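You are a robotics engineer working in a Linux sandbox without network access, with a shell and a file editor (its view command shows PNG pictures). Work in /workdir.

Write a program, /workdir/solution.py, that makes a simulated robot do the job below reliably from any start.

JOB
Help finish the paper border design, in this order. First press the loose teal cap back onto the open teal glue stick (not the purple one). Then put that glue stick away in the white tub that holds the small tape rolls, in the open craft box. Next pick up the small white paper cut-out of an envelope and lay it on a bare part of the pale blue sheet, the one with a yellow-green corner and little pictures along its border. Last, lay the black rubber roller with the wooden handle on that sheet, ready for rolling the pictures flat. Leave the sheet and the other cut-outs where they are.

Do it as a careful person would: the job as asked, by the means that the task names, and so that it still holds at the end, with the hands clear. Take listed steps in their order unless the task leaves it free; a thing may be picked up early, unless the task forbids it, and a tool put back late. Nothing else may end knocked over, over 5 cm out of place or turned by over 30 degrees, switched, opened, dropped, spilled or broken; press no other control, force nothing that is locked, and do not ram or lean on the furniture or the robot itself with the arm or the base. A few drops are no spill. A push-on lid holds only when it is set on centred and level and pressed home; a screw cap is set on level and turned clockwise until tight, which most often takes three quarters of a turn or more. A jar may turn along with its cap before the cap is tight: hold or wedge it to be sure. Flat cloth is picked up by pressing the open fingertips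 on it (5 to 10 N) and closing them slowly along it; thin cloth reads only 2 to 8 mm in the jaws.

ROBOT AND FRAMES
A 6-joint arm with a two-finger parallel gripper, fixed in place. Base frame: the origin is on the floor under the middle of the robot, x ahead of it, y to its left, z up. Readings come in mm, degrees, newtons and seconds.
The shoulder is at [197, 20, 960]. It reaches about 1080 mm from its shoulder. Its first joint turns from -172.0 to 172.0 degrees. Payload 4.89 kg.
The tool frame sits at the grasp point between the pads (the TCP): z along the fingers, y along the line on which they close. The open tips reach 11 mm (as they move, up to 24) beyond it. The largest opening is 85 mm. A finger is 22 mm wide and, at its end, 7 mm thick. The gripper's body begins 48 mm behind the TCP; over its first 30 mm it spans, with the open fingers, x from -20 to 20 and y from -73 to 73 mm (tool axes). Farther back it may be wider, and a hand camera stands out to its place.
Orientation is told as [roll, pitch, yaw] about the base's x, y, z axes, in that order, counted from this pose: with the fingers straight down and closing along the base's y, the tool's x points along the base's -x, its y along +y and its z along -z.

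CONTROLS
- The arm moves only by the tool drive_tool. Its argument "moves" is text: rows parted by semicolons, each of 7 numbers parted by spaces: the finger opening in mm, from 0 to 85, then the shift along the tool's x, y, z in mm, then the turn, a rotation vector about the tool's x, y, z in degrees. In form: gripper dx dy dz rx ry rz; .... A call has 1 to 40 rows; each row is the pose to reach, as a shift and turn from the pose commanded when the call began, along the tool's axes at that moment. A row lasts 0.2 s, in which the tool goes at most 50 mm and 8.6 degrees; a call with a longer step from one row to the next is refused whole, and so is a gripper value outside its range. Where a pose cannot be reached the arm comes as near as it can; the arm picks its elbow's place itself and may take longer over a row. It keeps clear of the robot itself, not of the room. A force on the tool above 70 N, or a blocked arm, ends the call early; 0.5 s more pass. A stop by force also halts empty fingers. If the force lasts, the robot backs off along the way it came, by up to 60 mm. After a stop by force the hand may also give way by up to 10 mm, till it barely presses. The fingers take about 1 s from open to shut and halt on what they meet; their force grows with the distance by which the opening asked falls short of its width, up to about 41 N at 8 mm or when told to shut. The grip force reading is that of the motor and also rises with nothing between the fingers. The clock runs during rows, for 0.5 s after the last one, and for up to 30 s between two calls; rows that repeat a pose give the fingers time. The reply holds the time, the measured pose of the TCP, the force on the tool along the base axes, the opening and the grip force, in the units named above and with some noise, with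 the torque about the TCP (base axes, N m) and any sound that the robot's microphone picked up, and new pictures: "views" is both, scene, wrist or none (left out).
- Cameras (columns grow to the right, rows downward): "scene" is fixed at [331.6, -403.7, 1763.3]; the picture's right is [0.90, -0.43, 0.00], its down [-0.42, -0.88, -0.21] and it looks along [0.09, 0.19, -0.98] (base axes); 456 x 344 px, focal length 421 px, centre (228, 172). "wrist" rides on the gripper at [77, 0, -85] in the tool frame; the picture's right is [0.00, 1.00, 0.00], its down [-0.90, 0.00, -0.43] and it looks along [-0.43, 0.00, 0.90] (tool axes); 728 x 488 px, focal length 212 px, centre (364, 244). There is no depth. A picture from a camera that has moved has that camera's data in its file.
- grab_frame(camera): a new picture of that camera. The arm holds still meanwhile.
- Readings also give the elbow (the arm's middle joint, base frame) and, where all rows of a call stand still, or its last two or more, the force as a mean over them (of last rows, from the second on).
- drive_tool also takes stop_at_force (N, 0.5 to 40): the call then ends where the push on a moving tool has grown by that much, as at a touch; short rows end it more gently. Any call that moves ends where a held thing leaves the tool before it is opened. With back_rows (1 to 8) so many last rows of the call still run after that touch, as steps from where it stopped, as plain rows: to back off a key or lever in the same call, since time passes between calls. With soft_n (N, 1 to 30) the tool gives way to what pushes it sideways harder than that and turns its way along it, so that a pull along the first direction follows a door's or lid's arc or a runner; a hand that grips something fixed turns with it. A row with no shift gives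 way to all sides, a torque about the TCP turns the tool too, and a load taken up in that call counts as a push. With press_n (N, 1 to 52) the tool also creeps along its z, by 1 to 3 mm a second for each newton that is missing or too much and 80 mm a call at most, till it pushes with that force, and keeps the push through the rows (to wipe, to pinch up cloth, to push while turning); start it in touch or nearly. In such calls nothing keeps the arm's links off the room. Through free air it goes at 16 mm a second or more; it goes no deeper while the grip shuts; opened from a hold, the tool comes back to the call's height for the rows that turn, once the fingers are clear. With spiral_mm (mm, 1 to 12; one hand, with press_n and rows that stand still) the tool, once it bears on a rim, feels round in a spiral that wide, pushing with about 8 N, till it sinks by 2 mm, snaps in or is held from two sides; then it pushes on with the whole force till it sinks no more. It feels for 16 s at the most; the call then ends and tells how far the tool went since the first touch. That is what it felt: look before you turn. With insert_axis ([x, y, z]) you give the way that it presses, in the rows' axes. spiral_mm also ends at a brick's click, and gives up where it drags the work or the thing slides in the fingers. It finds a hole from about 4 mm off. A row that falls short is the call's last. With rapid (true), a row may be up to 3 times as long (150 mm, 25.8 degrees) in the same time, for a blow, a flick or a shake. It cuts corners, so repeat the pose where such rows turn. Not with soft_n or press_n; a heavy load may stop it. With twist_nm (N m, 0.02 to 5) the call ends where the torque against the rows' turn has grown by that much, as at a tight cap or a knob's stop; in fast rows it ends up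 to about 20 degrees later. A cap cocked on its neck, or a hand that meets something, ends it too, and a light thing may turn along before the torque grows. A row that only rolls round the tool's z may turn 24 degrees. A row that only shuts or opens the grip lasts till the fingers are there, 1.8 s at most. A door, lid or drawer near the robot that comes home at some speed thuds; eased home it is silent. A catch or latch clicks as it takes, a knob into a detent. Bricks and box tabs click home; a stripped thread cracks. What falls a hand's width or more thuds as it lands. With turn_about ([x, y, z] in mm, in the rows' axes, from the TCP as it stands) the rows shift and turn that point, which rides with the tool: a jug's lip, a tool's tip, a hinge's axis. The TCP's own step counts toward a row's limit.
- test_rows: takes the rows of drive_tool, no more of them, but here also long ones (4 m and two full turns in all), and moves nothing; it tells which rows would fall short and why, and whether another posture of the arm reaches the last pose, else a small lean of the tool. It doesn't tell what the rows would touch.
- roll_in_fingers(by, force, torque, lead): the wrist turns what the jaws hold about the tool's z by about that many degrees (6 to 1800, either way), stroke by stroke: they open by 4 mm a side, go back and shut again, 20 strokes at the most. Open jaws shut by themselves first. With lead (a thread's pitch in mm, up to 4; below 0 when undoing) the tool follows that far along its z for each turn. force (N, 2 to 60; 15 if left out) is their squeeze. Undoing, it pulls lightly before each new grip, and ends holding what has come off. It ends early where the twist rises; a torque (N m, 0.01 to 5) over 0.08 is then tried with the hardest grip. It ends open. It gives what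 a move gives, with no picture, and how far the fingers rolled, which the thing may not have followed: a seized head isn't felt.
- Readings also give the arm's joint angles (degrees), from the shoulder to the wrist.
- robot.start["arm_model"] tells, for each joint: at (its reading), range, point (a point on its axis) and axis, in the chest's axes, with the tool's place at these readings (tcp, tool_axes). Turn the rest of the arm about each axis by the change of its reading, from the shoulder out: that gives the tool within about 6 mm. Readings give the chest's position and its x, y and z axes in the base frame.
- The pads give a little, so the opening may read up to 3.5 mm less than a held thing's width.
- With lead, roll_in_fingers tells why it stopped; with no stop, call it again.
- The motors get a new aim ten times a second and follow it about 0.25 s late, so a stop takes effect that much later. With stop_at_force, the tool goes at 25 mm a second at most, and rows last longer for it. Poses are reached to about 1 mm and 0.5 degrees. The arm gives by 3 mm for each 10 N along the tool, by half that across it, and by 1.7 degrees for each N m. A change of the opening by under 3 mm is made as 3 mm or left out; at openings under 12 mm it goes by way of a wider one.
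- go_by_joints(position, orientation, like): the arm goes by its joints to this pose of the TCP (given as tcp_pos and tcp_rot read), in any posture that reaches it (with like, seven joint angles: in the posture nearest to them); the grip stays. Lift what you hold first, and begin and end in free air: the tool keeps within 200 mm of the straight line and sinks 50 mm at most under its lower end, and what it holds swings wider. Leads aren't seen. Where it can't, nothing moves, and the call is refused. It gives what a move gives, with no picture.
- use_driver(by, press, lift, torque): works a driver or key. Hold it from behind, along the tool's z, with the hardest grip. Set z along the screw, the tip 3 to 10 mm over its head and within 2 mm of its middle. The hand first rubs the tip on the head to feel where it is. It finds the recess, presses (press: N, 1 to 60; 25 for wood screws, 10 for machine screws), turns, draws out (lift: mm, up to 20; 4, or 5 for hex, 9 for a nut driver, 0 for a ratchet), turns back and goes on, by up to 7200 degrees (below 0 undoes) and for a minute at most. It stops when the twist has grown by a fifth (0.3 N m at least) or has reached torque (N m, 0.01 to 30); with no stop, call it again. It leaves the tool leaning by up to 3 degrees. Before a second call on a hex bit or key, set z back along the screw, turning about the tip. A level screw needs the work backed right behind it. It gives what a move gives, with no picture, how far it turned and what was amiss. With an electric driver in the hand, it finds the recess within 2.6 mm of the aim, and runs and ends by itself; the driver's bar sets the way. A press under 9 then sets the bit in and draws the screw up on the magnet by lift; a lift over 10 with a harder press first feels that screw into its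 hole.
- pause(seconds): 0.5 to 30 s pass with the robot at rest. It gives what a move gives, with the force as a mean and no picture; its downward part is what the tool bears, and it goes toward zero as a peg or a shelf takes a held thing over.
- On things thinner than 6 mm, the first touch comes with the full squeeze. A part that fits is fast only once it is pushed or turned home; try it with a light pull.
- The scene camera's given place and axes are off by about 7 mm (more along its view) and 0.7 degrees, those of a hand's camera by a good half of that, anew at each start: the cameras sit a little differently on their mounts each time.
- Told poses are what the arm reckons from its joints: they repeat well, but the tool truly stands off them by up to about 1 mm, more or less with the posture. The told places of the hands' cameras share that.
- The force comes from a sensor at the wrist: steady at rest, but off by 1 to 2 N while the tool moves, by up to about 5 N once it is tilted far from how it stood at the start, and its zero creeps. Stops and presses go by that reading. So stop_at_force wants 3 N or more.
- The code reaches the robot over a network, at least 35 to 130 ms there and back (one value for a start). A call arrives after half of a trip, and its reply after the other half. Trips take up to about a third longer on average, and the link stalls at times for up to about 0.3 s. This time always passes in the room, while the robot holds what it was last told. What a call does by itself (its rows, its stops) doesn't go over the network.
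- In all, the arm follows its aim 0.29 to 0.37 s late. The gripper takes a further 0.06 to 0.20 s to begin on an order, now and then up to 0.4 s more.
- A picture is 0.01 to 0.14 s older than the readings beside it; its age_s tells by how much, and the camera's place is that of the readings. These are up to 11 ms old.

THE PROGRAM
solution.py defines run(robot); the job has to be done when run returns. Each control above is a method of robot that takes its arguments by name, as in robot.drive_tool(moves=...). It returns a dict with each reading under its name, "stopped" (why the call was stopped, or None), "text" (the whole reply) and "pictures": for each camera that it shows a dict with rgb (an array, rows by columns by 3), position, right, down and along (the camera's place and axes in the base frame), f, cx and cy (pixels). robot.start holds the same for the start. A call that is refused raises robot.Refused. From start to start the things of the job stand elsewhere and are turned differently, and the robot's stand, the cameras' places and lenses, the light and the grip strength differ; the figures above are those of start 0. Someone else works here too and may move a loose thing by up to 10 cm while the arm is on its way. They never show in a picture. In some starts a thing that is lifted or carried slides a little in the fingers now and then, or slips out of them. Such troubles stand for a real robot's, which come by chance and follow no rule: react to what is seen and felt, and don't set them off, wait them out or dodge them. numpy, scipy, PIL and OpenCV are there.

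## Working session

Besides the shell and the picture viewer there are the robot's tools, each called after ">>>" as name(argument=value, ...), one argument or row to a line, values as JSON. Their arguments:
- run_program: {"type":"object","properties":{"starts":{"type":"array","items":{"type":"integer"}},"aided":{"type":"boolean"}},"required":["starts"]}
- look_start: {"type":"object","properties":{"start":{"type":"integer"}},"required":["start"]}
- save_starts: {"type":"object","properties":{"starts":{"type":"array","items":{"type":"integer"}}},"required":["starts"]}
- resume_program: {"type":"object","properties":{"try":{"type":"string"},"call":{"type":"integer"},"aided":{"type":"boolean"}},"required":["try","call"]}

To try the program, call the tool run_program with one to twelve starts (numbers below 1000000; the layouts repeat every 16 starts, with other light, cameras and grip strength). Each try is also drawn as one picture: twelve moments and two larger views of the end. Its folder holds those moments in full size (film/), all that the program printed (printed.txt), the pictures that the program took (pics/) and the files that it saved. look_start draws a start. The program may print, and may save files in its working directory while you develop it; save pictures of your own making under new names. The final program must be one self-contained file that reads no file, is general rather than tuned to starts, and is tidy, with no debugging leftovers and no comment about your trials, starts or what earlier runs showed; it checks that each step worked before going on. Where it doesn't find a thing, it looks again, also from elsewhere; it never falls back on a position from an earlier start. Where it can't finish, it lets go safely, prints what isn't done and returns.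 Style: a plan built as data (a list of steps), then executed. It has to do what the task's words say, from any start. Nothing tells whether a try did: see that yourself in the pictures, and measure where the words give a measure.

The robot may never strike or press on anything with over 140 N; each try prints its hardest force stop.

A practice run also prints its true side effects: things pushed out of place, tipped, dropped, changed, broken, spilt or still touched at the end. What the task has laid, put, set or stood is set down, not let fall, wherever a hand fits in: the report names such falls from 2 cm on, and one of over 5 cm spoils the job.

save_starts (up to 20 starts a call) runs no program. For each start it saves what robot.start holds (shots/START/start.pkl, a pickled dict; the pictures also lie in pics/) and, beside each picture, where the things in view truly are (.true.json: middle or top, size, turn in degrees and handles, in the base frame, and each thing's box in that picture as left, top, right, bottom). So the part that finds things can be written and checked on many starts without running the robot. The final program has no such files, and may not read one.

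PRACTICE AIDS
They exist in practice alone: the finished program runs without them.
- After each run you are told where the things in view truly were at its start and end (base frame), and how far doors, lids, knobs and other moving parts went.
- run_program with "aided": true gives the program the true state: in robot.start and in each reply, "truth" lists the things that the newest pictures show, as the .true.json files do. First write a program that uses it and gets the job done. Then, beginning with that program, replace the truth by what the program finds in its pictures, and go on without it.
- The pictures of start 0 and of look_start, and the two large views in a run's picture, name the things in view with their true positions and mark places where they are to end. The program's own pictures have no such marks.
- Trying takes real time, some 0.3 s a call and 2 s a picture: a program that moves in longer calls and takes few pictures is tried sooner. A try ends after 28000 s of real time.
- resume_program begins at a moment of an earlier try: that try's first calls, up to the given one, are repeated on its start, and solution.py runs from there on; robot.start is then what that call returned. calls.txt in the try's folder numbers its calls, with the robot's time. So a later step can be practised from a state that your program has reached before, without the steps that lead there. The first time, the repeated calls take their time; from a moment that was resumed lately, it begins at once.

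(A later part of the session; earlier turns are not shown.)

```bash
        self.z = arm.pose.position[2] - TIP - 0.2
        arm.ceiling = self.z + 235.0
        arm.lift(110.0, grip=WIDE)
        calibrate(self.views, arm.mount, self.z, True)
        self.draw_chart()

    def bare_spot(self, near, gap, headroom):
        """The place on bare table nearest to a point, with that gap to all things and more to tall ones."""
        chart = self.chart
        points = chart.grid.points(self.z)
        taken = chart.clutter | ~self.table.holds(points, 40.0)
        if self.places.get('roller'):
            taken |= chart.covered(self.places['roller'].footprint(), 5.0)
        lack = np.maximum(gap - chart.distance(taken), 0) + np.maximum(headroom - chart.distance(chart.tall), 0)
        lack += np.maximum(np.linalg.norm(points[..., :2] - FIRST_AXIS, axis=-1) - 820.0, 0)
        return points[np.unravel_index((np.linalg.norm(points - near, axis=-1) + 20 * lack).argmin(), lack.shape)]

    def look_about(self, point, distance=235.0, spread=40.0):
        """Two pictures from either side of a point."""
        yaw, point = outward(point), at_height(point, self.z)
        sides = sorted((point + side * spread * heading(yaw + 90) for side in (-1, 1)),
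                       key=lambda side: apart(side, self.arm.pose.position))
        return [self.arm.look(side, distance, yaw, grip=None if self.held else WIDE) for side in sides]

    def locate(self, name, guess, close_look):
        """Find a thing: where it was last seen, where the survey suggests, and then in new surveys."""
        for attempt in range(4):
            if attempt > 1:
                self.survey()
            if attempt:
                points = guess()[:3]
            else:
                points = [self.places[name][0]] if self.places.get(name) else []
            for point in points:
                found = close_look(point)
                if found and apart(found[0], point) > 45.0:
                    found = close_look(found[0])
                if found:
                    self.places[name] = found
                    return found
        self.places.pop(name, None)
        raise Trouble(f'the {name} is nowhere to be seen')

    def locate_rod(self, name, length, other=None):
        def pick_from(views, grid, least):
            rods = find_rods(views, grid, self.z, length, least)
            return [rod for rod in rods if not other or apart(rod.centre, other.centre) > 22.0]

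        def guess():
            rods = pick_from(self.views, self.chart.grid, 0.15)
            return [rod.centre for k, rod in enumerate(rods)
                    if all(apart(rod.centre, better.centre) > 30.0 for better in rods[:k])]

        def close_look(point):
            views = self.look_about(point, 200.0 if length == CAP_HEIGHT else 250.0, 45.0)
            rod = next(iter(pick_from(views, Grid.around(point, 150.0, 2.0), 0.45)), None)
            return settle_rod(views, rod) if rod and rod.standing and length != STICK_SHOULDER else rod

        return self.locate(name, guess, close_look)

    def note_roller(self):
        """Note where the roller lies, to keep clear of it."""
        self.places['roller'] = find_roller(self.views, self.chart.grid, self.z, self.chart.top)

    # ------------------------------------------------------------ holding

    def roomy_yaw(self, point, opening, wish, own_radius=0.0):
        """The yaw nearest to `wish` at which the open fingers have room beside a point."""
        chart = self.chart
        others = chart.tall & (np.linalg.norm(chart.grid.points(0.0)[..., :2] - point[:2], axis=-1) > own_radius)
        distance = chart.distance(others)

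        def merit(yaw):
            room = hand_room(chart, distance, [Pose(point, np.array([0.0, 0.0, yaw]))], finger_balls(opening))
            return min(room, 25.0) - 0.03 * abs(yaw - wish)

        return max((yaw for yaw in wish + np.arange(-180.0, 181.0, 5.0) if wrist_allows(yaw, point)), key=merit)

    def check_grip(self):
        if abs(self.arm.opening - self.held.width) > max(0.17 * self.held.width, 0.8):
            name, self.held = self.held.name, None
            raise Trouble(f'the {name} is not in the fingers')

    def take_standing(self, name, rod, yaw, depth):
        """Grip a standing cap or stick with the fingertips that far below its top, and note how it is held."""
        arm = self.arm
        for _ in range(2):
            top = at_height(rod.centre, self.z + rod.length)
            hover = arm.upright(TIPS, top + 14.0 * UP, yaw)
            arm.travel(hover, hover.position[2] + 25.0, grip=50.0, look=True)
            seen = settle_rod([arm.view], rod, True)
            if teal_share(arm.view, seen) < 0.3:
                raise Trouble(f'the {name} has been moved')
            rod, shift = seen, apart(seen.centre, rod.centre)
            if shift < 4.0:
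                break
        if arm.feel(arm.upright(TIPS, at_height(rod.centre, self.z + rod.length - depth), yaw)):
            raise Trouble(f'the fingers met something beside the {name}')
        arm.jaws(30.0, 10.0, look=True)
        self.held = Held(name, 2 * STICK_RADIUS)
        self.check_grip()
        rod = settle_rod([arm.view], rod._replace(centre=at_height(arm.pose.outer(TIPS), rod.centre[2])), True)
        self.held = self.held._replace(body=arm.pose.inner(rod.body()), angles=arm.pose.angles,
                                       foot=arm.pose.inner(at_height(rod.centre, self.z)),
                                       offsets=end_offsets(arm.view, rod.body()))

    def holding(self, target, yaw, tilt=0.0):
        """The pose at which the foot of the held cap or stick is at `target`."""
        return Pose.placing(self.held.foot, target, [self.held.angles[0], self.held.angles[1] + tilt, yaw])

    def slide_in_fingers(self):
        """By how many pixels the held thing's ends have moved since it was gripped."""
        self.check_grip()
        return end_offsets(self.arm.view, self.arm.pose.outer(self.held.body)) - self.held.offsets

    def set_down(self, spot):
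        """Stand the held cap or stick on a spot, let go and rise."""
        arm = self.arm
        yaw = np.clip(arm.pose.angles[2], swing(spot) - WRIST_RANGE, swing(spot) + WRIST_RANGE)
        arm.travel(self.holding(spot + 16.0 * UP, yaw), arm.pose.position[2])
        arm.feel(self.holding(spot - 12.0 * UP, yaw), 3.0, 3.0)
        self.let_go(44.0)

    def let_go(self, opening):
        self.arm.jaws(self.held.width + 4.0, opening)
        self.held = None
        self.arm.lift(45.0, step=15.0)

    # ------------------------------------------------------------ the cap

    def find_open_stick(self):
        stick = self.locate_rod('glue stick', STICK_SHOULDER)
        if not stick.standing:
            raise Trouble('the glue stick has fallen over')

    def take_cap(self):
        cap = self.locate_rod('cap', CAP_HEIGHT, self.places['glue stick'])
        if not cap.standing:
            raise Trouble('the cap lies on its side')
        self.take_standing('cap', cap, self.roomy_yaw(cap.centre, 50.0, outward(cap.centre), 22.0), 19.0)

    def see_neck(self):
        """The middle of the open stick's top, seen from straight above, and the yaw for work there."""
        arm = self.arm
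        for attempt in range(4):
            stick = self.places['glue stick']
            neck = at_height(stick.centre, self.z + STICK_HEIGHT)
            yaw = self.roomy_yaw(neck, 50.0, arm.pose.angles[2], 24.0)
            found = centre_of_neck(arm.look(neck, 152.0, yaw, over=neck[2] + 67.0), neck)
            self.check_grip()
            if found is None:
                self.find_open_stick()
                continue
            self.places['glue stick'] = stick._replace(centre=at_height(found, stick.centre[2]))
            if apart(found, neck) < 5.0:
                return found, yaw
        raise Trouble("the glue stick's top cannot be made out")

    def set_cap_on(self):
        """Hook the tilted cap over the stick's neck and level it as it sinks."""
        arm = self.arm
        entry = [(3.5, 4.0, 16), (3.5, 0.8, 16), (3.5, 0.8, 16), (1.0, 0.8, 16), (-2.0, 0.8, 16), (-2.0, 0.0, 13),
                 (-2.0, -0.7, 10), (-2.0, -1.5, 7), (-2.0, -2.5, 4), (-1.5, -4.0, 1), (0.0, -6.0, 0), (0.0, -8.0, 0)]
        arm.lift(20.0, step=10.0)
        for ahead, aside in ((0, 0), (0, 0), (0, 1.3), (0, -1.3), (1.3, 0), (-1.3, 0)):
            neck, yaw = self.see_neck()
            if np.abs(self.slide_in_fingers()).max() > 1.6:
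                self.regrip_cap(neck)
                continue
            neck = neck + ahead * heading(yaw) + aside * heading(yaw + 90)

            def tilted(back, up, tilt):
                return self.holding(neck - back * heading(yaw) + up * UP, yaw, -tilt)

            arm.follow([tilted(3.5, 32.0, 16), tilted(3.5, 9.0, 16)], step=25.0)
            arm.follow([tilted(3.5, 8.0, 16)])
            arm.follow([tilted(*waypoint) for waypoint in entry], stop_at_force=4.0)
            self.check_grip()
            if arm.pose.outer(self.held.foot)[2] < neck[2] - 5.5:
                arm.heard = ''
                arm.feel(tilted(0.0, -17.0, 0), 12.0, 2.0)
                self.places['cap'] = None
                self.let_go(44.0)
                return
            arm.lift(20.0, step=5.0)
        raise Trouble('the cap does not go onto the neck')

    def regrip_cap(self, near):
        """The cap has slid in the fingers: stand it on the table and take it afresh."""
        spot = self.bare_spot(near, 32.0, 70.0)
        self.set_down(spot)
        self.places['cap'] = Rod(spot + CAP_HEIGHT / 2 * UP, UP, CAP_HEIGHT)
        self.take_cap()
        self.arm.lift(20.0, step=10.0)

    def press_cap(self):
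        """Press on the cap's top with the shut fingertips until it snaps home."""
        arm = self.arm
        top = at_height(self.places['glue stick'].centre, self.z + CAPPED_HEIGHT)
        pose = arm.upright(TIPS, top, arm.pose.angles[2])
        arm.follow([pose.shifted(22.0 * UP)], grip=0.0)
        arm.jaws(0.0)
        if not arm.feel(pose.shifted(-4.0 * UP), 4.0, 3.0):
            raise Trouble('the cap is not on the stick')
        for force in (15.0, 28.0, 40.0, 52.0):
            arm.press(force)
            if 'snap' in arm.heard:
                break
        height = arm.pose.position[2] - pose.position[2]
        arm.lift(20.0, step=4.0)
        if height > 3.0:
            raise Trouble('the cap stands too high on the stick')
        self.places['glue stick'] = Rod(top - CAPPED_HEIGHT / 2 * UP, UP, CAPPED_HEIGHT)

    # ------------------------------------------------------------ the tub

    def find_tub(self):
        def guess():
            return find_rings(self.views, self.chart.grid, self.z, 'navy', 1.0, 0.05, 3)

        def close_look(point):
            view = self.arm.look(at_height(point, self.z), 250.0, outward(point), over=self.z + 165.0,
                                 grip=None if self.held else WIDE)
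            return find_tub([view], point, self.z)

        return self.locate('tub', guess, close_look)

    def take_stick(self):
        stick = self.locate_rod('glue stick', CAPPED_HEIGHT)
        if not stick.standing:
            raise Trouble('the glue stick has fallen over')
        self.take_standing('glue stick', stick, self.roomy_yaw(stick.centre, 50.0, self.arm.pose.angles[2], 24.0), 35.0)

    def stand_in_tub(self):
        arm = self.arm
        arm.lift(30.0, step=10.0)
        spot = free_spot(self.find_tub())
        yaw = arm.pose.angles[2]
        arm.follow([self.holding(spot + (TUB_RIM + 8.0) * UP, yaw)], look=True)
        print('   slide', self.slide_in_fingers())
        arm.feel(self.holding(spot - 6.0 * UP, yaw), 3.0)
        self.check_grip()
        if arm.pose.outer(self.held.foot)[2] > spot[2] + 8.0:
            raise Trouble("the glue stick met something above the tub's floor")
        self.let_go(42.0)
        self.places['glue stick'] = Rod(spot + CAPPED_HEIGHT / 2 * UP, UP, CAPPED_HEIGHT)

    def check_stick(self):
        stick = self.places['glue stick']
        view = self.arm.look(stick.centre, 215.0, self.arm.pose.angles[2], grip=WIDE)
        if teal_share(view, stick) < 0.3:
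            raise Trouble('the glue stick does not stand in the tub')

    # ------------------------------------------------------------ the envelope

    def find_sheet(self):
        """Find the sheet's bare part, and a spot on it for the envelope that leaves room for the roller."""
        if self.sheet:
            return
        for attempt in range(3):
            if attempt:
                self.survey()
            bare = self.chart.bare_sheet()
            if bare is not None:
                break
        else:
            raise Trouble('the sheet is nowhere to be seen')
        chart = self.chart
        room = -chart.distance(bare)
        rollers, prints, gaps = roller_places(chart, room, chart.distance(chart.tall))
        spots = chart.grid.points(self.z)[::3, ::3][room[::3, ::3] > min(36.0, room.max() - 6.0)]
        spot = max(spots, key=lambda spot: min(chart.grid.read(room, spot)[0] - 33.0,
                                               gaps_beside(prints, gaps, spot).max()))
        self.sheet = Sheet(chart, room, spot, rollers, prints, gaps)

    def find_envelope(self):
        def guess():
            found = find_envelope(self.views, self.chart.grid, self.z)
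            return [found.centre] if found else []

        def close_look(point):
            view = self.arm.look(point, 235.0, np.clip(self.arm.pose.angles[2], swing(point) - 90, swing(point) + 90),
                                 grip=WIDE)
            return find_envelope([view], Grid.around(point, 150.0, 1.0), self.z)

        return self.locate('envelope', guess, close_look)

    def tall_things(self, chart):
        """Distances from what the hand could knock over; the teal stick counts where it now stands."""
        return chart.distance(chart.tall | chart.covered(self.places['glue stick'].body(), 4.0))

    def slide_envelope(self):
        """Slide the envelope under the shut fingertips until its end juts over the table's edge."""
        arm = self.arm
        for _ in range(4):
            envelope = self.find_envelope()
            if self.table.beyond(envelope.centre) > -60.0:
                self.see_edge(arm.view, envelope.centre)
            jut = self.table.beyond(envelope.centre) + ENVELOPE_LENGTH / 2
            if abs(jut - OVERHANG) < 3.5 and abs(wrap(envelope.angle - self.table.edge.angle, 180.0)) < 12.0:
                return
            path = self.way_to_edge(envelope)
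            arm.travel(path[0].shifted(45.0 * UP), self.z + 150.0, grip=40.0, look=True)
            if not self.still_there(envelope):
                continue
            arm.follow([path[0].shifted(10.0 * UP)], grip=0.0)
            arm.jaws(0.0)
            if not arm.feel(path[0].shifted(-6.0 * UP), 3.0, 3.0):
                raise Trouble('the fingertips do not reach the envelope')
            arm.follow(path, step=12.0, turn=6.0, press_n=4.0)
            arm.lift(25.0, step=8.0)
            self.places['envelope'] = Flat(at_height(path[-1].position, self.z), self.table.edge.angle)
        raise Trouble('the envelope does not come to the edge')

    def still_there(self, envelope):
        """Whether the last picture shows white paper all over the envelope's place."""
        view = self.arm.view
        inside, outside = (view.sample(view.blue, rectangle(*envelope, ENVELOPE_LENGTH - less, ENVELOPE_WIDTH - less, 6)[None])
                           for less in (8.0, -8.0))
        return np.mean(inside - outside > 0.08) > 0.6

    def see_edge(self, view, near):
        table = self.table
        edge = find_edge(view, near - table.beyond(near) * heading(table.edge.angle), table.edge.angle)
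        if edge:
            shift = (edge.centre - table.edge.centre) @ heading(table.edge.angle + 90)
            self.table = table._replace(edge=edge, sides=np.subtract(table.sides, shift))

    def way_to_edge(self, envelope):
        """Picture the way from the envelope to the table's edge afresh, and plan the slide."""
        arm, table = self.arm, self.table
        inward = -heading(table.edge.angle)
        foot = envelope.centre + table.beyond(envelope.centre) * inward
        views = [arm.view]
        if apart(foot, envelope.centre) > 60.0:
            across = heading(table.edge.angle + 90)
            middle = (foot + envelope.centre) / 2
            for point in (middle + 70.0 * across, middle - 70.0 * across, foot + 50.0 * inward):
                views.append(arm.look(point, 260.0, arm.pose.angles[2], over=self.z + 175.0))
            self.see_edge(views[-1], foot)
            self.way = Chart(views, self.table, self.z)
        chart = self.way if len(views) > 1 else Chart(views + self.views, self.table, self.z)
        clutter = chart.clutter & ~chart.covered(rectangle(*envelope, ENVELOPE_LENGTH, ENVELOPE_WIDTH), 6.0)
        if self.places.get('roller'):
            clutter |= chart.covered(self.places['roller'].footprint(), 0.0)
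        return plan_slide(chart, self.table, envelope, chart.distance(clutter), self.tall_things(chart))

    def take_envelope(self):
        """Take the jutting end by its faces, from the side."""
        arm, envelope, edge = self.arm, self.places['envelope'], self.table.edge
        tips = envelope.centre + (6.0 - self.table.beyond(envelope.centre)) * heading(edge.angle) + 4.0 * UP
        for swivel in (15.0, 0.0, 25.0, -12.0, 35.0, -25.0):
            grasp = Pose.placing(TIPS, tips, sideways(wrap(edge.angle + 180.0) + swivel, 10.0))
            ready = grasp.shifted(-40.0 * grasp.axes[:, 2])
            high = ready.shifted(150.0 * UP)
            way = [Pose(high.position, grasp.angles * [0, 0, 1]), high, ready]
            if arm.can_follow(way + [grasp]):
                break
        else:
            raise Trouble('the arm cannot come at the envelope from the side')
        arm.follow(way, grip=24.0)
        if arm.feel(grasp):
            raise Trouble('the fingers met something at the edge')
        arm.jaws(18.0, 12.0, 0.0)
        self.held = Held('envelope', 1.4)
        self.check_grip()
        arm.lift(25.0, step=8.0)
        self.check_grip()

    def lay_envelope(self):
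        arm, sheet = self.arm, self.sheet
        chart = sheet.chart
        others = self.tall_things(chart)
        others = np.minimum(others, chart.distance(chart.clutter & (sheet.room < -45.0)))
        steep = Pose(arm.pose.position + 130.0 * UP, sideways(arm.pose.angles[2] + 90.0, 38.0))

        def release(direction):
            return Pose.placing(TIPS, sheet.spot - 16.0 * heading(direction) + 13.5 * UP, sideways(direction, 38.0))

        def merit(direction):
            poses = [release(direction), release(direction).shifted(-40.0 * heading(direction))]
            return min(hand_room(chart, others, poses), 70.0) - 0.1 * abs(direction - steep.angles[2] - 90.0)

        for direction in sorted(outward(sheet.spot) + np.arange(-75.0, 76.0, 15.0), key=merit, reverse=True):
            pose = release(direction)
            way = [steep, Pose(at_height(pose.position, steep.position[2]), pose.angles), pose.shifted(18.0 * UP)]
            if arm.can_follow(way + [pose, pose.shifted(-40.0 * heading(direction))]):
                break
        else:
            raise Trouble('the arm cannot bring the envelope to the sheet')
        arm.follow(way, step=35.0)
        self.check_grip()
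        arm.feel(pose, 3.0, 4.0)
        arm.jaws(12.0, 12.0)
        self.held = None
        arm.follow([arm.pose.shifted(-38.0 * heading(direction))], step=6.0)
        high = arm.raised(arm.pose, self.z + 170.0)
        arm.follow([high, Pose(high.position, high.angles * [0, 0, 1])])
        self.places['envelope'] = Flat(sheet.spot, direction)

    def check_envelope(self):
        spot = self.places['envelope'].centre
        view = self.arm.look(spot, 250.0, outward(spot), over=self.z + 165.0, grip=WIDE)
        envelope = find_envelope([view], Grid.around(spot, 110.0, 1.0), self.z, False)
        if not envelope or self.sheet.chart.grid.read(self.sheet.room, envelope.centre)[0] < 15.0:
            raise Trouble('the envelope does not lie on the bare part of the sheet')
        self.places['envelope'] = envelope

    # ------------------------------------------------------------ the roller

    def find_roller(self):
        def guess():
            found = find_roller(self.views, self.chart.grid, self.z, self.chart.top)
            return [found.drum] if found else []

        def close_look(point):
            known = self.places.get('roller')
            middle = known.spine(45.0) if known and apart(known.drum, point) < 5.0 else point
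            views = self.look_about(middle, 290.0, 30.0)
            grid = Grid.around(point, 170.0, 2.0)
            return find_roller(views, grid, self.z, self.table.holds(grid.points(self.z), -15.0))

        return self.locate('roller', guess, close_look)

    def take_roller(self):
        """Grip the handle next to the frame, near the roller's balance point."""
        arm, sheet = self.arm, self.sheet
        roller = self.find_roller()
        chart, opening = self.chart, 38.0
        tall = chart.distance(chart.tall & ~chart.covered(roller.drum_body(), 14.0))
        gaps = gaps_beside(sheet.prints, sheet.gaps, self.places['envelope'].centre)
        options = []
        for distance, flip in itertools.product((HANDLE_START + 13.0, HANDLE_START + 28.0), (0.0, 180.0)):
            point = roller.spine(distance)
            yaw = swing(point) + wrap(roller.angle + flip - swing(point))
            lean = np.radians(np.abs(arm.upright(TIPS - 8.0 * UP, point, yaw).angles[:2]))
            dip = (point[2] - self.z - 2.5 - np.sin(lean) @ [opening / 2 + 7.0, 11.0]) / np.cos(lean).prod()
            grasp = arm.upright(TIPS - min(dip, 10.0) * UP, point, yaw)
            for goal, gap in zip(sheet.rollers, gaps):
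                turn = swing(goal.drum) + wrap(yaw + goal.angle - roller.angle - swing(goal.drum)) - yaw
                if wrist_allows(yaw, point) and wrist_allows(yaw + turn, goal.spine(distance)) and gap > gaps.max() - 12:
                    merit = gap - 0.02 * abs(turn) - 0.5 * distance - 0.02 * abs(yaw - arm.pose.angles[2])
                    options.append((merit + 2 * min(hand_room(chart, tall, [grasp]), 15.0), grasp, goal, turn))
        if not options:
            raise Trouble('the wrist cannot turn the roller onto the sheet')
        _, grasp, goal, turn = max(options, key=lambda option: option[0])
        back = -grasp.axes[:, 2]
        arm.travel(grasp.shifted(45.0 * back), self.z + 150.0, grip=opening, look=True)
        view = arm.view
        if contrast([view], 'unred', roller.drum_body(), 4.0) < -1:
            raise Trouble('the roller has been moved')
        if arm.feel(grasp):
            raise Trouble('the fingers met something beside the handle')
        arm.jaws(26.0, 0.0, look=True)
        self.held = Held('roller', 2 * HANDLE_RADIUS - 1.0, foot=arm.pose.inner(roller.drum))
        self.check_grip()
        self.roller_goal = goal, Pose.placing(self.held.foot, goal.drum, arm.pose.angles + turn * UP)

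    def lay_roller(self):
        arm = self.arm
        goal, pose = self.roller_goal
        arm.lift(30.0, step=10.0)
        self.check_grip()
        arm.travel(pose.shifted(30.0 * UP), self.z + 165.0, step=35.0, look=True)
        self.check_grip()
        arm.feel(pose.shifted(-3.0 * UP), 6.0, 4.0)
        self.let_go(38.0)
        self.places['roller'] = goal

    def check_roller(self):
        goal, sheet = self.places['roller'], self.sheet
        view = self.arm.look(at_height(goal.spine(55.0), self.z), 300.0, self.arm.pose.angles[2], grip=WIDE)
        roller = find_roller([view], Grid.around(goal.drum, 120.0, 2.0), self.z)
        if not roller or sheet.chart.grid.read(sheet.room, roller.footprint()).min() < -25.0:
            raise Trouble('the roller does not lie on the sheet')
        self.places['roller'] = roller

    # ------------------------------------------------------------ after trouble, and at the end

    def clear_hand(self):
        """Rise clear of everything, with the fingers down."""
        arm = self.arm
        if abs(arm.pose.angles[0]) > 60.0:
            if not self.held:
                arm.jaws(24.0)
            arm.follow([arm.pose.shifted(-35.0 * arm.pose.axes[:, 2] * [1, 1, 0])], step=10.0)
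        if self.held and self.held.body is not None:
            arm.follow([arm.raised(arm.pose, self.z + 170.0)], step=15.0)
            self.set_down(self.bare_spot(at_height(arm.pose.position, self.z), 35.0, 80.0))
        if not self.held and arm.grip < 30.0 < arm.opening + 15.0:
            arm.jaws(arm.opening + 14.0)
        high = arm.raised(arm.pose, arm.ceiling)
        arm.follow([high, arm.raised(Pose(high.position, high.angles * [0, 0, 1]), arm.ceiling)], step=30.0)


Sheet = namedtuple('Sheet', 'chart room spot rollers prints gaps')
Step = namedtuple('Step', 'goal tries actions')

PLAN = [
    Step('look over the table', 2, [Job.survey, Job.calibrate_camera, Job.note_roller]),
    Step('press the cap onto the teal glue stick', 5,
         [Job.find_open_stick, Job.take_cap, Job.set_cap_on, Job.press_cap]),
    Step('put the glue stick in the tape tub', 4, [Job.find_tub, Job.take_stick, Job.stand_in_tub, Job.check_stick]),
    Step('lay the envelope on the sheet', 4,
         [Job.find_sheet, Job.slide_envelope, Job.take_envelope, Job.lay_envelope, Job.check_envelope]),
    Step('lay the roller on the sheet', 4, [Job.take_roller, Job.lay_roller, Job.check_roller]),
]


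def attempt(job, actions):
    """Run actions in order; tell whether all of them worked."""
    try:
        for action in actions:
            action(job)
    except Trouble as trouble:
        print(f'Trouble: {trouble}.')
        return False
    return True


def run(robot):
    job = Job(robot)
    for number, step in enumerate(PLAN):
        for _ in range(step.tries):
            if attempt(job, step.actions):
                print(f'Done: {step.goal}.')
                break
            attempt(job, [Job.clear_hand])
        else:
            print('Not done: ' + '; '.join(later.goal for later in PLAN[number:]) + '.')
            return
    attempt(job, [Job.clear_hand])
E
cat > src/z_dev.py <<'E'
# ---- development wrapper: records calls and replies for offline replay
import pickle, traceback, inspect
class _Rec:
    def __init__(s,r): s.r=r; s.start=r.start; s.Refused=r.Refused; s.log=[('start',{},r.start,'')]
    def __getattr__(s,n):
        def f(**k):
            who='<'.join(x.function for x in inspect.stack(0)[2:9] if x.function not in('drive','follow','attempt','run','_run','<listcomp>','travel','<module>'))
            try: r=getattr(s.r,n)(**k)
            except s.r.Refused as e: s.log.append((n,k,str(e),who)); raise
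            s.log.append((n,k,r,who)); return r
        return f
_run=run
def run(robot):
    rec=_Rec(robot)
    try: (DEV_RUN if 'DEV_RUN' in globals() else _run)(rec)
    except Exception: print(traceback.format_exc()[-900:])
    finally: pickle.dump(rec.log,open('log.pkl','wb'))
E
cat > build.py <<'E'
import glob,sys
final='final' in sys.argv
fs=sorted(glob.glob('/workdir/src/[a-y]_*.py'))
src='\n\n'.join(open(f).read() for f in fs)
if final: src=''.join(l for l in src.splitlines(True) if 'DEBUG' not in l)
else:
    for a in sys.argv[1:]: src+='\n'+open(a).read()
    src+='\n'+open('/workdir/src/z_dev.py').read()
compile(src,'solution.py','exec'); open('/workdir/solution.py','w').write(src); print(len(src.splitlines()),'lines')
E
cat > t_plan.py <<'E'
from dev import *
np.set_printoptions(precision=0,suppress=True)
for i in range(16):
    st=pickle.load(open(f'shots/{i}/start.pkl','rb'))
    print(i,np.array(S.survey_points(st['pictures']['scene'],max(st['tcp_pos'][2],1050)-320,3))[:,:2].ravel())
ims=[]
for s in (1,4,13):
    V,T,o,mount=data(s); vs=V['survey']+V['cal'][:3]; z=750.
    tb=S.find_table(vs,z); C=S.Chart(vs,tb,z); env=S.find_envelope(vs,C.grid,z); t=time.time()
    cl=C.clutter&~C.covered(S.rectangle(*env,52,34),6.)&~C.covered(np.array([[485,-355,0]])+o,20)
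    P=S.plan_slide(C,tb,env,C.distance(cl),C.distance(C.tall)); t1=time.time()
    bare=C.bare_sheet(); room=-C.distance(bare); R,pr,gp=S.roller_places(C,room,C.distance(C.tall))
    spots=C.grid.points(z)[::3,::3][room[::3,::3]>36]; sp=max(spots,key=lambda p:min(C.grid.read(room,p)[0]-33,S.gaps_beside(pr,gp,p).max())); g=S.gaps_beside(pr,gp,sp); k=g.argmax()
    print(s,tb,len(P),P[0],P[-1],'%.1f %.1f'%(t1-t,time.time()-t1),sp-o,g.max(),R[k])
    im=(np.dstack([C.top*.25+C.clutter*.4+C.tall*.35,C.top*.25+C.clutter*.4*~C.tall,C.top*.25+bare*.7])*255).astype(np.uint8).copy()
    for p in [p.position for p in P]+list(pr[k])+list(S.circle(sp,31)): cv2.circle(im,tuple(int(v) for v in C.grid.cell(p)[::-1]),1,(255,255,255),-1)
    ims.append(im[90:400])
show('v/a.png',ims,3,.9)
E
python3 t_plan.py | sed 's/array//g;s/np.float64//g'
```

```text
0 [ 448. -440.  569. -577.  780. -273.  484. -161.  478.   51.  824.   94.]
1 [ 388. -549.  455. -661.  733. -374.  471. -229.  602.    9.  830.   13.]
2 [ 446. -511.  524. -614.  740. -362.  566. -269.  696.  -34.  829.  -41.]
3 [ 465. -496.  547. -596.  775. -285.  535. -189.  546.   62.  824.   97.]
4 [ 440. -515.  517. -620.  757. -328.  532. -222.  673.   34.  829.   42.]
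5 [ 378. -555.  443. -668.  731. -377.  441. -214.  526.   13.  830.   21.]
6 [ 502. -463.  592. -557.  774. -288.  547. -197.  548.   20.  829.   32.]
7 [ 426. -525.  501. -631.  757. -327.  493. -203.  504.   37.  827.   64.]
8 [ 419. -530.  492. -637.  736. -368.  491. -234.  623.  -12.  830.  -17.]
9 [ 387. -550.  453. -662.  751. -341.  439. -187.  446.   46.  825.   91.]
10 [ 418. -530.  491. -638.  733. -374.  523. -257.  655.  -22.  829.  -28.]
11 [ 408. -537.  479. -646.  737. -366.  508. -242.  642.    3.  830.    4.]
12 [ 378. -556.  442. -668.  722. -393.  433. -221.  511.   -9.  830.  -15.]
13 [ 455. -503.  535. -606.  759. -322.  537. -220.  632.   24.  829.   32.]
14 [ 383. -552.  449. -665.  724. -390.  522. -271.  632.  -11.  830.  -15.]
15 [ 382. -553.  447. -666.  749. -344.  438. -189.  448.   46.  825.   91.]
1 Table(edge=Flat(centre=([354.,  -0., 750.]), angle=(180.0)), depth=(652.0), sides=((-200.20292589578744), (1007.7970741042126))) 38 Pose(position=([ 667., -343.,  774.]), angles=([ 0.,  0., -8.])) Pose(position=([ 371., -368.,  774.]), angles=([  0.,   0., -90.])) 0.4 2.5 [598. 164. 750.] 24.723441602775793 Roller(drum=([498.,  16., 766.]), angle=100)
4 Table(edge=Flat(centre=([455.,  -0., 750.]), angle=(180.0)), depth=(534.0), sides=((-195.46301620180617), (966.5369837981939))) 38 Pose(position=([ 769., -345.,  774.]), angles=([ 0.,  0., -8.])) Pose(position=([ 472., -365.,  774.]), angles=([  0.,   0., -90.])) 0.4 2.0 [611. 133. 750.] 18.165390014648438 Roller(drum=([585., 145., 766.]), angle=280)
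13 Table(edge=Flat(centre=([451.,  -2., 750.]), angle=(179.75)), depth=(557.5583573136952), sides=((-247.78903305034953), (938.5471565181938))) 38 Pose(position=([ 765., -296.,  774.]), angles=([ 0.,  0., -8.])) Pose(position=([ 467., -326.,  774.]), angles=([  0.,   0., -90.])) 0.3 2.3 [535. 175. 750.] 22.870420466741194 Roller(drum=([583.,  73., 766.]), angle=50)
```

View /workdir/v/a.png

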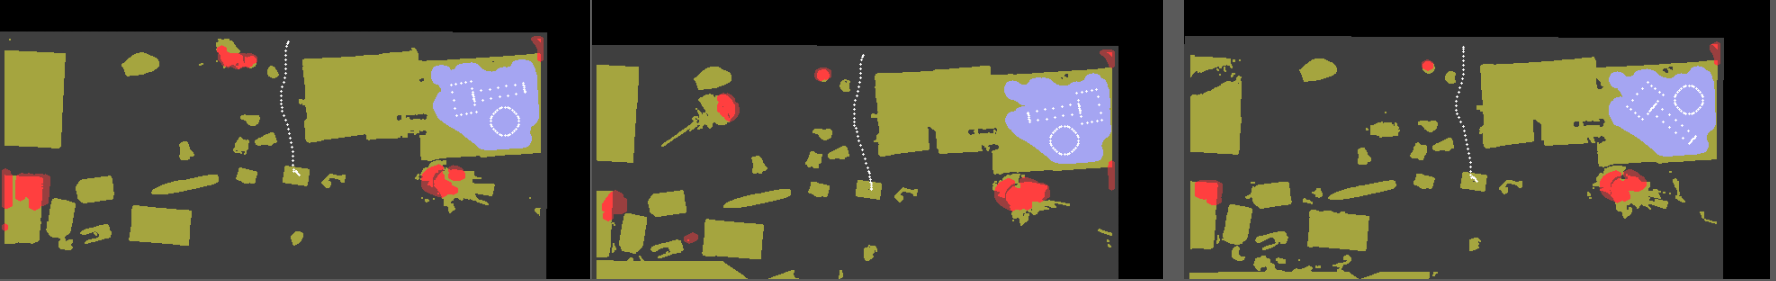

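```bash
cd /workdir && cat build.py && wc -l src/*.py && cat src/a_base.py
```

```text
import glob,sys
final='final' in sys.argv
fs=sorted(glob.glob('/workdir/src/[a-y]_*.py'))
src='\n\n'.join(open(f).read() for f in fs)
if final: src=''.join(l for l in src.splitlines(True) if 'DEBUG' not in l)
else:
    for a in sys.argv[1:]: src+='\n'+open(a).read()
    src+='\n'+open('/workdir/src/z_dev.py').read()
compile(src,'solution.py','exec'); open('/workdir/solution.py','w').write(src); print(len(src.splitlines()),'lines')
  361 src/a_base.py
  432 src/b_see.py
  163 src/c_arm.py
  123 src/d_plan.py
  585 src/e_job.py
   17 src/z_dev.py
 1681 total
"""Cap the teal glue stick, put it in the tape tub, lay the envelope and the roller on the sheet.

Lengths are in mm and angles in degrees, in the robot's base frame.  All places come from the
wrist camera; the constants describe only the robot and the sizes of the things.
"""
import itertools
from collections import namedtuple
from functools import cached_property

import cv2
import numpy as np
from scipy import ndimage
from scipy.optimize import least_squares, minimize
from scipy.sparse import coo_matrix
from scipy.sparse.csgraph import dijkstra
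from scipy.spatial.transform import Rotation

# The robot.
FIRST_AXIS = np.array([60.0, 0.0])
WRIST_OFFSET, WRIST_LINK, HAND_LENGTH = 133.3, 99.7, 242.0
STRETCH = 803.0           # longest usable distance from the shoulder to the first wrist joint
WRIST_RANGE = 165.0
CAMERA = np.array([77.0, 0.0, -85.0])
TIP = 24.0                # reach of the fingertips beyond the TCP with the jaws nearly shut
WIDE = 85.0
# Balls (x, y, z, radius) in the tool frame that cover the hand and its camera.
HAND = np.array([[0, 50, -60, 25], [0, -50, -60, 25], [0, 0, -100, 42], [*CAMERA, 36]], float)
UP = np.array([0.0, 0.0, 1.0])

# The things.
CAP_RADIUS, CAP_HEIGHT = 13.0, 28.0
STICK_RADIUS, STICK_SHOULDER, STICK_HEIGHT, CAPPED_HEIGHT = 12.5, 68.0, 80.0, 96.0
TUB_LENGTH, TUB_WIDTH, TUB_RIM, TUB_FLOOR = 123.0, 73.0, 50.0, 7.0
ROLL_RADIUS, ROLL_TOP = 21.0, 22.0
ENVELOPE_LENGTH, ENVELOPE_WIDTH = 52.0, 34.0
DRUM_RADIUS, DRUM_LENGTH, FRAME_WIDTH = 16.0, 65.0, 70.0
CROSSBAR, HANDLE_START, HANDLE_END = 29.0, 47.0, 143.0    # distances from the drum's axle
HANDLE_RADIUS = 10.5


class Trouble(Exception):
    """An action did not give the result that it should have."""


# ---------------------------------------------------------------- geometry

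def heading(angle):
    """Horizontal unit vector at that angle from the x axis."""
    return np.array([np.cos(np.radians(angle)), np.sin(np.radians(angle)), 0.0])


def angle_of(vector):
    return float(np.degrees(np.arctan2(vector[1], vector[0])))


def wrap(angle, period=360.0):
    return (angle + period / 2) % period - period / 2


def at_height(point, z):
    return np.array([point[0], point[1], z], float)


def apart(a, b):
    """Horizontal distance between two points."""
    return float(np.hypot(a[0] - b[0], a[1] - b[1]))


def tool_axes(angles):
    """The tool's axes, as columns, for [roll, pitch, yaw]."""
    return Rotation.from_euler('xyz', angles, degrees=True).as_matrix() * [-1.0, 1.0, -1.0]


def swing(point):
    """Angle of the first joint when the upright tool stands at that point."""
    offset = np.asarray(point[:2]) - FIRST_AXIS
    return angle_of(offset) - np.degrees(np.arcsin(WRIST_OFFSET / max(np.linalg.norm(offset), 200.0)))


def outward(point):
    """Heading from the robot to the point."""
    return angle_of(np.asarray(point[:2]) - FIRST_AXIS)


def circle(centre, radius, axis=UP, count=32):
    """Points of a circle about an axis."""
    first = np.cross(axis, UP if abs(axis[2]) < 0.9 else [1.0, 0.0, 0.0])
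    first /= np.linalg.norm(first)
    turn = np.linspace(0, 2 * np.pi, count, endpoint=False)[:, None]
    return centre + radius * (np.cos(turn) * first + np.sin(turn) * np.cross(axis, first))


def cylinder(start, axis, length, radius):
    """Points of both rims of a cylinder."""
    rim = circle(start, radius, axis)
    return np.vstack([rim, rim + length * axis])


def disc(radius):
    size = 2 * int(round(radius)) + 1
    return cv2.getStructuringElement(cv2.MORPH_ELLIPSE, (size, size))


def blur(image, sigma):
    return cv2.GaussianBlur(image.astype(np.float32), (0, 0), sigma)


def ramp(value, low, high):
    return np.clip((value - low) / (high - low), 0.0, 1.0).astype(np.float32)


def peaks(score, spacing, least, count):
    """Cells of the highest local maxima, best first."""
    score = score.astype(np.float32)
    found = []
    while len(found) < count and score.max() > least:
        row, col = np.unravel_index(score.argmax(), score.shape)
        found.append((row, col))
        cv2.circle(score, (int(col), int(row)), int(spacing), float(least), -1)
    return found


class Grid:
    """A horizontal raster; rows run along x and columns along y."""

    def __init__(self, low, high, step):
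        self.low, self.step = np.array(low[:2], float), float(step)
        self.shape = tuple(np.ceil((np.array(high[:2]) - self.low) / step).astype(int) + 1)

    @classmethod
    def around(cls, point, half, step):
        return cls(np.array(point[:2]) - half, np.array(point[:2]) + half, step)

    @classmethod
    def under(cls, views, step):
        nadirs = np.array([view.position for view in views])
        return cls(nadirs.min(0) - 300, nadirs.max(0) + 300, step)

    def points(self, z):
        cells = np.moveaxis(np.indices(self.shape), 0, -1)
        return np.dstack([self.place(cells), np.full(self.shape, z)])

    def place(self, cell):
        return self.low + self.step * np.asarray(cell, float)

    def cell(self, point):
        return (np.asarray(point, float)[..., :2] - self.low) / self.step

    def read(self, layer, points):
        """Values of a layer at points; outside the raster, those of its border."""
        cells = np.moveaxis(np.atleast_2d(self.cell(points)), -1, 0)
        return ndimage.map_coordinates(layer.astype(np.float32), cells, order=1, mode='nearest')


# ---------------------------------------------------------------- pictures

class View:
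    """A wrist picture.  `mount` is the shared correction (shift, turn) of the camera's told pose."""

    def __init__(self, reply, mount):
        picture = reply['pictures']['wrist']
        self.rgb = np.asarray(picture['rgb'], np.uint8)
        self.told_position = np.array(picture['position'], float)
        self.told_axes = np.array([picture[name] for name in ('right', 'down', 'along')], float).T
        self.focal = float(picture['f'])
        self.centre = np.array([picture['cx'], picture['cy']], float) - 0.5
        self.tcp, self.tool = np.array(reply['tcp_pos'], float), tool_axes(reply['tcp_rot'])
        self.mount = mount

    @property
    def position(self):
        return self.told_position + self.told_axes @ self.mount[:3]

    @property
    def axes(self):
        return self.told_axes @ Rotation.from_rotvec(self.mount[3:], degrees=True).as_matrix()

    def project(self, points):
        local = (np.asarray(points, float) - self.position) @ self.axes
        return self.centre + self.focal * local[..., :2] / np.maximum(local[..., 2:], 1e-3)

    def locate(self, pixels, z):
        """The points at height z that those pixels show."""
        flat = (np.asarray(pixels, float) - self.centre) / self.focal
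        rays = np.concatenate([flat, np.ones(flat.shape[:-1] + (1,))], -1) @ self.axes.T
        return self.position + rays * (z - self.position[2]) / np.minimum(rays[..., 2:], -1e-3)

    @cached_property
    def finger_row(self):
        """The first row of the picture that the fingers can reach."""
        return self.project(self.tcp + self.tool @ [16.0, 0.0, TIP])[1]

    def shows(self, points, slant=60.0):
        """Whether points are in the picture, clear of the fingers and not seen too slantwise."""
        pixels, ray = self.project(points), np.asarray(points, float) - self.position
        steep = np.hypot(ray[..., 0], ray[..., 1]) < -ray[..., 2] * np.tan(np.radians(slant))
        return (steep & (pixels[..., 0] > 1) & (pixels[..., 0] < self.rgb.shape[1] - 2)
                & (pixels[..., 1] > 1) & (pixels[..., 1] < self.finger_row))

    def sample(self, layer, points):
        """Values of a layer of this picture at an array (rows, columns, 3) of points."""
        return pick(layer, self.project(points))

    @cached_property
    def channels(self):
        return np.moveaxis(blur(self.rgb, 0.6) + 4.0, -1, 0).copy()

    @cached_property
    def unred(self):
        """High on black and teal, low on wood and white."""
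        return 1.0 - self.channels[0] / 255.0

    @cached_property
    def blue(self):
        """High on white, low on wood and on the floor."""
        return self.channels[2] / 255.0

    @cached_property
    def light(self):
        return np.log(self.channels[1])

    @cached_property
    def warmth(self):
        """Red minus blue: near 1 for the table top, much less for the floor."""
        excess = self.channels[0] - self.channels[2]
        return excess / max(float(np.percentile(excess[:int(self.finger_row)], 92)), 100.0)

    @cached_property
    def pallor(self):
        """Blue over green: about 0.5 for wood, about 1 for white and grey, more for blue and purple."""
        _, green, blue = self.channels
        return blue / green

    @cached_property
    def coolness(self):
        """Green against red: negative for wood, zero for white and black, positive for teal."""
        red, green, _ = self.channels
        return (green - red) / (green + red)

    @cached_property
    def teal(self):
        vivid = np.maximum(ramp(self.coolness, 0.1, 0.2), ramp(self.coolness, 0.0, 0.12) * ramp(self.unred, 0.45, 0.6))
        return vivid * ramp(self.pallor, 0.5, 0.65) * ramp(self.pallor, 1.12, 1.04)

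    @cached_property
    def navy(self):
        return ramp(self.pallor, 1.1, 1.3) * ramp(self.coolness, -0.03, 0.05)

    @cached_property
    def lime(self):
        return ramp(self.pallor, 0.8, 0.7) * ramp(self.coolness, -0.07, -0.03) * ramp(self.unred, 0.6, 0.45)

    @cached_property
    def dark(self):
        red = self.channels[0]
        return ramp(red / np.percentile(red[:int(self.finger_row)], 75), 0.7, 0.5)

    @cached_property
    def black(self):
        return self.dark * ramp(np.abs(self.coolness + 0.06), 0.26, 0.18) * ramp(self.pallor, 1.35, 1.2)

    @cached_property
    def deep(self):
        """Dark or strongly coloured: neither wood nor paper."""
        return np.maximum.reduce([self.dark, self.teal, ramp(self.pallor, 1.1, 1.25)])


def pick(layer, pixels):
    pixels = np.asarray(pixels, np.float32)
    return cv2.remap(layer, pixels[..., 0], pixels[..., 1], cv2.INTER_LINEAR, borderMode=cv2.BORDER_REPLICATE)


def overlay(views, layer, points, slant=60.0):
    """One layer of each view at those points, stacked; NaN where a view does not show them."""
    return np.array([np.where(view.shows(points, slant), view.sample(getattr(view, layer), points), np.nan)
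                     for view in views], np.float32)


def ranked(stack, share, missing):
    """For each cell, the value at that share (0 lowest, 1 highest) among the views that show it."""
    count = np.isfinite(stack).sum(0)
    index = np.round(share * np.maximum(count - 1, 0)).astype(int)
    value = np.take_along_axis(np.sort(stack, 0), index[None], 0)[0]
    return np.where(count > 0, value, missing).astype(np.float32)


# ---------------------------------------------------------------- camera calibration

def texture(view, points, sigma):
    """Contrast-normalised detail of a view on a plane, and where it is valid."""
    plan = view.sample(view.blue, points)
    detail = blur(plan, sigma / 5) - blur(plan, sigma)
    return detail / (np.sqrt(blur(detail ** 2, 2 * sigma)) + 0.024), view.shows(points, 55.0)


def find_table_height(views):
    """The height of the plane on which the pictures agree best."""
    nadirs = np.array([view.position for view in views])
    grid = Grid(nadirs.min(0) - 150, nadirs.max(0) + 250, 5.0)

    def agreement(z):
        plans = [texture(view, grid.points(z), 4.0) for view in views]
        pairs = [(a[seen_a & seen_b], b[seen_a & seen_b])
                 for (a, seen_a), (b, seen_b) in itertools.combinations(plans, 2)]
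        a, b = (np.concatenate(side) for side in zip(*pairs))
        return a @ b / np.sqrt((a @ a) * (b @ b) + 1e3)

    lowest = min(view.tcp[2] for view in views)
    rough = max(np.arange(lowest - 480, lowest - 150, 8.0), key=agreement)
    return max(rough + np.arange(-6.0, 7.0, 2.0), key=agreement)


def match_patches(views, z, step=1.25, half=18, search=8):
    """Pixels (i, j, in view i, in view j) that show the same marks on the plane at height z."""
    nadirs = np.array([view.position for view in views])
    grid = Grid(nadirs.min(0) - 200, nadirs.max(0) + 250, step)
    points, plans = grid.points(z), []
    for view in views:
        detail, seen = texture(view, points, 6.0)
        room = cv2.erode(seen.astype(np.uint8), np.ones((2 * (half + search) + 1,) * 2), borderValue=0)
        plans.append((detail, room, cv2.cornerMinEigenVal(detail, 11)))
    matches = []
    for i, j in itertools.combinations(range(len(views)), 2):
        (first, room_i, corners_i), (second, room_j, corners_j) = plans[i], plans[j]
        pairs = []
        for row, col in peaks(np.minimum(corners_i, corners_j) * (room_i & room_j), half, 0.002, 25):
            patch, area = (image[row - r:row + r + 1, col - r:col + r + 1]
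                           for image, r in ((first, half), (second, half + search)))
            score = cv2.matchTemplate(area, patch, cv2.TM_CCOEFF_NORMED)
            r, c = np.unravel_index(score.argmax(), score.shape)
            if score[r, c] > 0.8 and 0 < min(r, c) and max(r, c) < 2 * search:
                shift = [r + vertex(*score[r - 1:r + 2, c]) - search, c + vertex(*score[r, c - 1:c + 2]) - search]
                pairs.append([at_height(grid.place(np.add((row, col), d)), z) for d in (0.0, shift)])
        if pairs:
            pairs = np.array(pairs)
            matches.append((i, j, views[i].project(pairs[:, 0]), views[j].project(pairs[:, 1])))
    return matches


def vertex(before, middle, after):
    """Offset of the top of the parabola through three values."""
    return 0.5 * (before - after) / np.minimum(before - 2 * middle + after, -1e-9)


def calibrate(views, mount, z, z_known):
    """Fit the mount, in place, so that marks on the table coincide in all views; give the table's height."""
    spread = np.array([4.0, 4.0, 4.0, 0.6, 0.6, 0.6, 0.02 if z_known else 50.0])
    prior = np.append(np.zeros(6), z)
    for scale in (1.5, 0.4):
        matches = match_patches(views, z)

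        def errors(values):
            mount[:] = values[:6]
            gaps = [(views[i].locate(a, values[6]) - views[j].locate(b, values[6]))[:, :2].ravel()
                    for i, j, a, b in matches]
            gaps = np.concatenate(gaps + [np.zeros(1)]) / scale
            return np.concatenate([np.sign(gaps) * np.sqrt(np.log1p(gaps ** 2)), (values - prior) / spread])

        best = least_squares(errors, np.append(mount, z), x_scale=[1, 1, 1, 0.2, 0.2, 0.2, 1]).x
        mount[:], z = best[:6], best[6]
    return z
```

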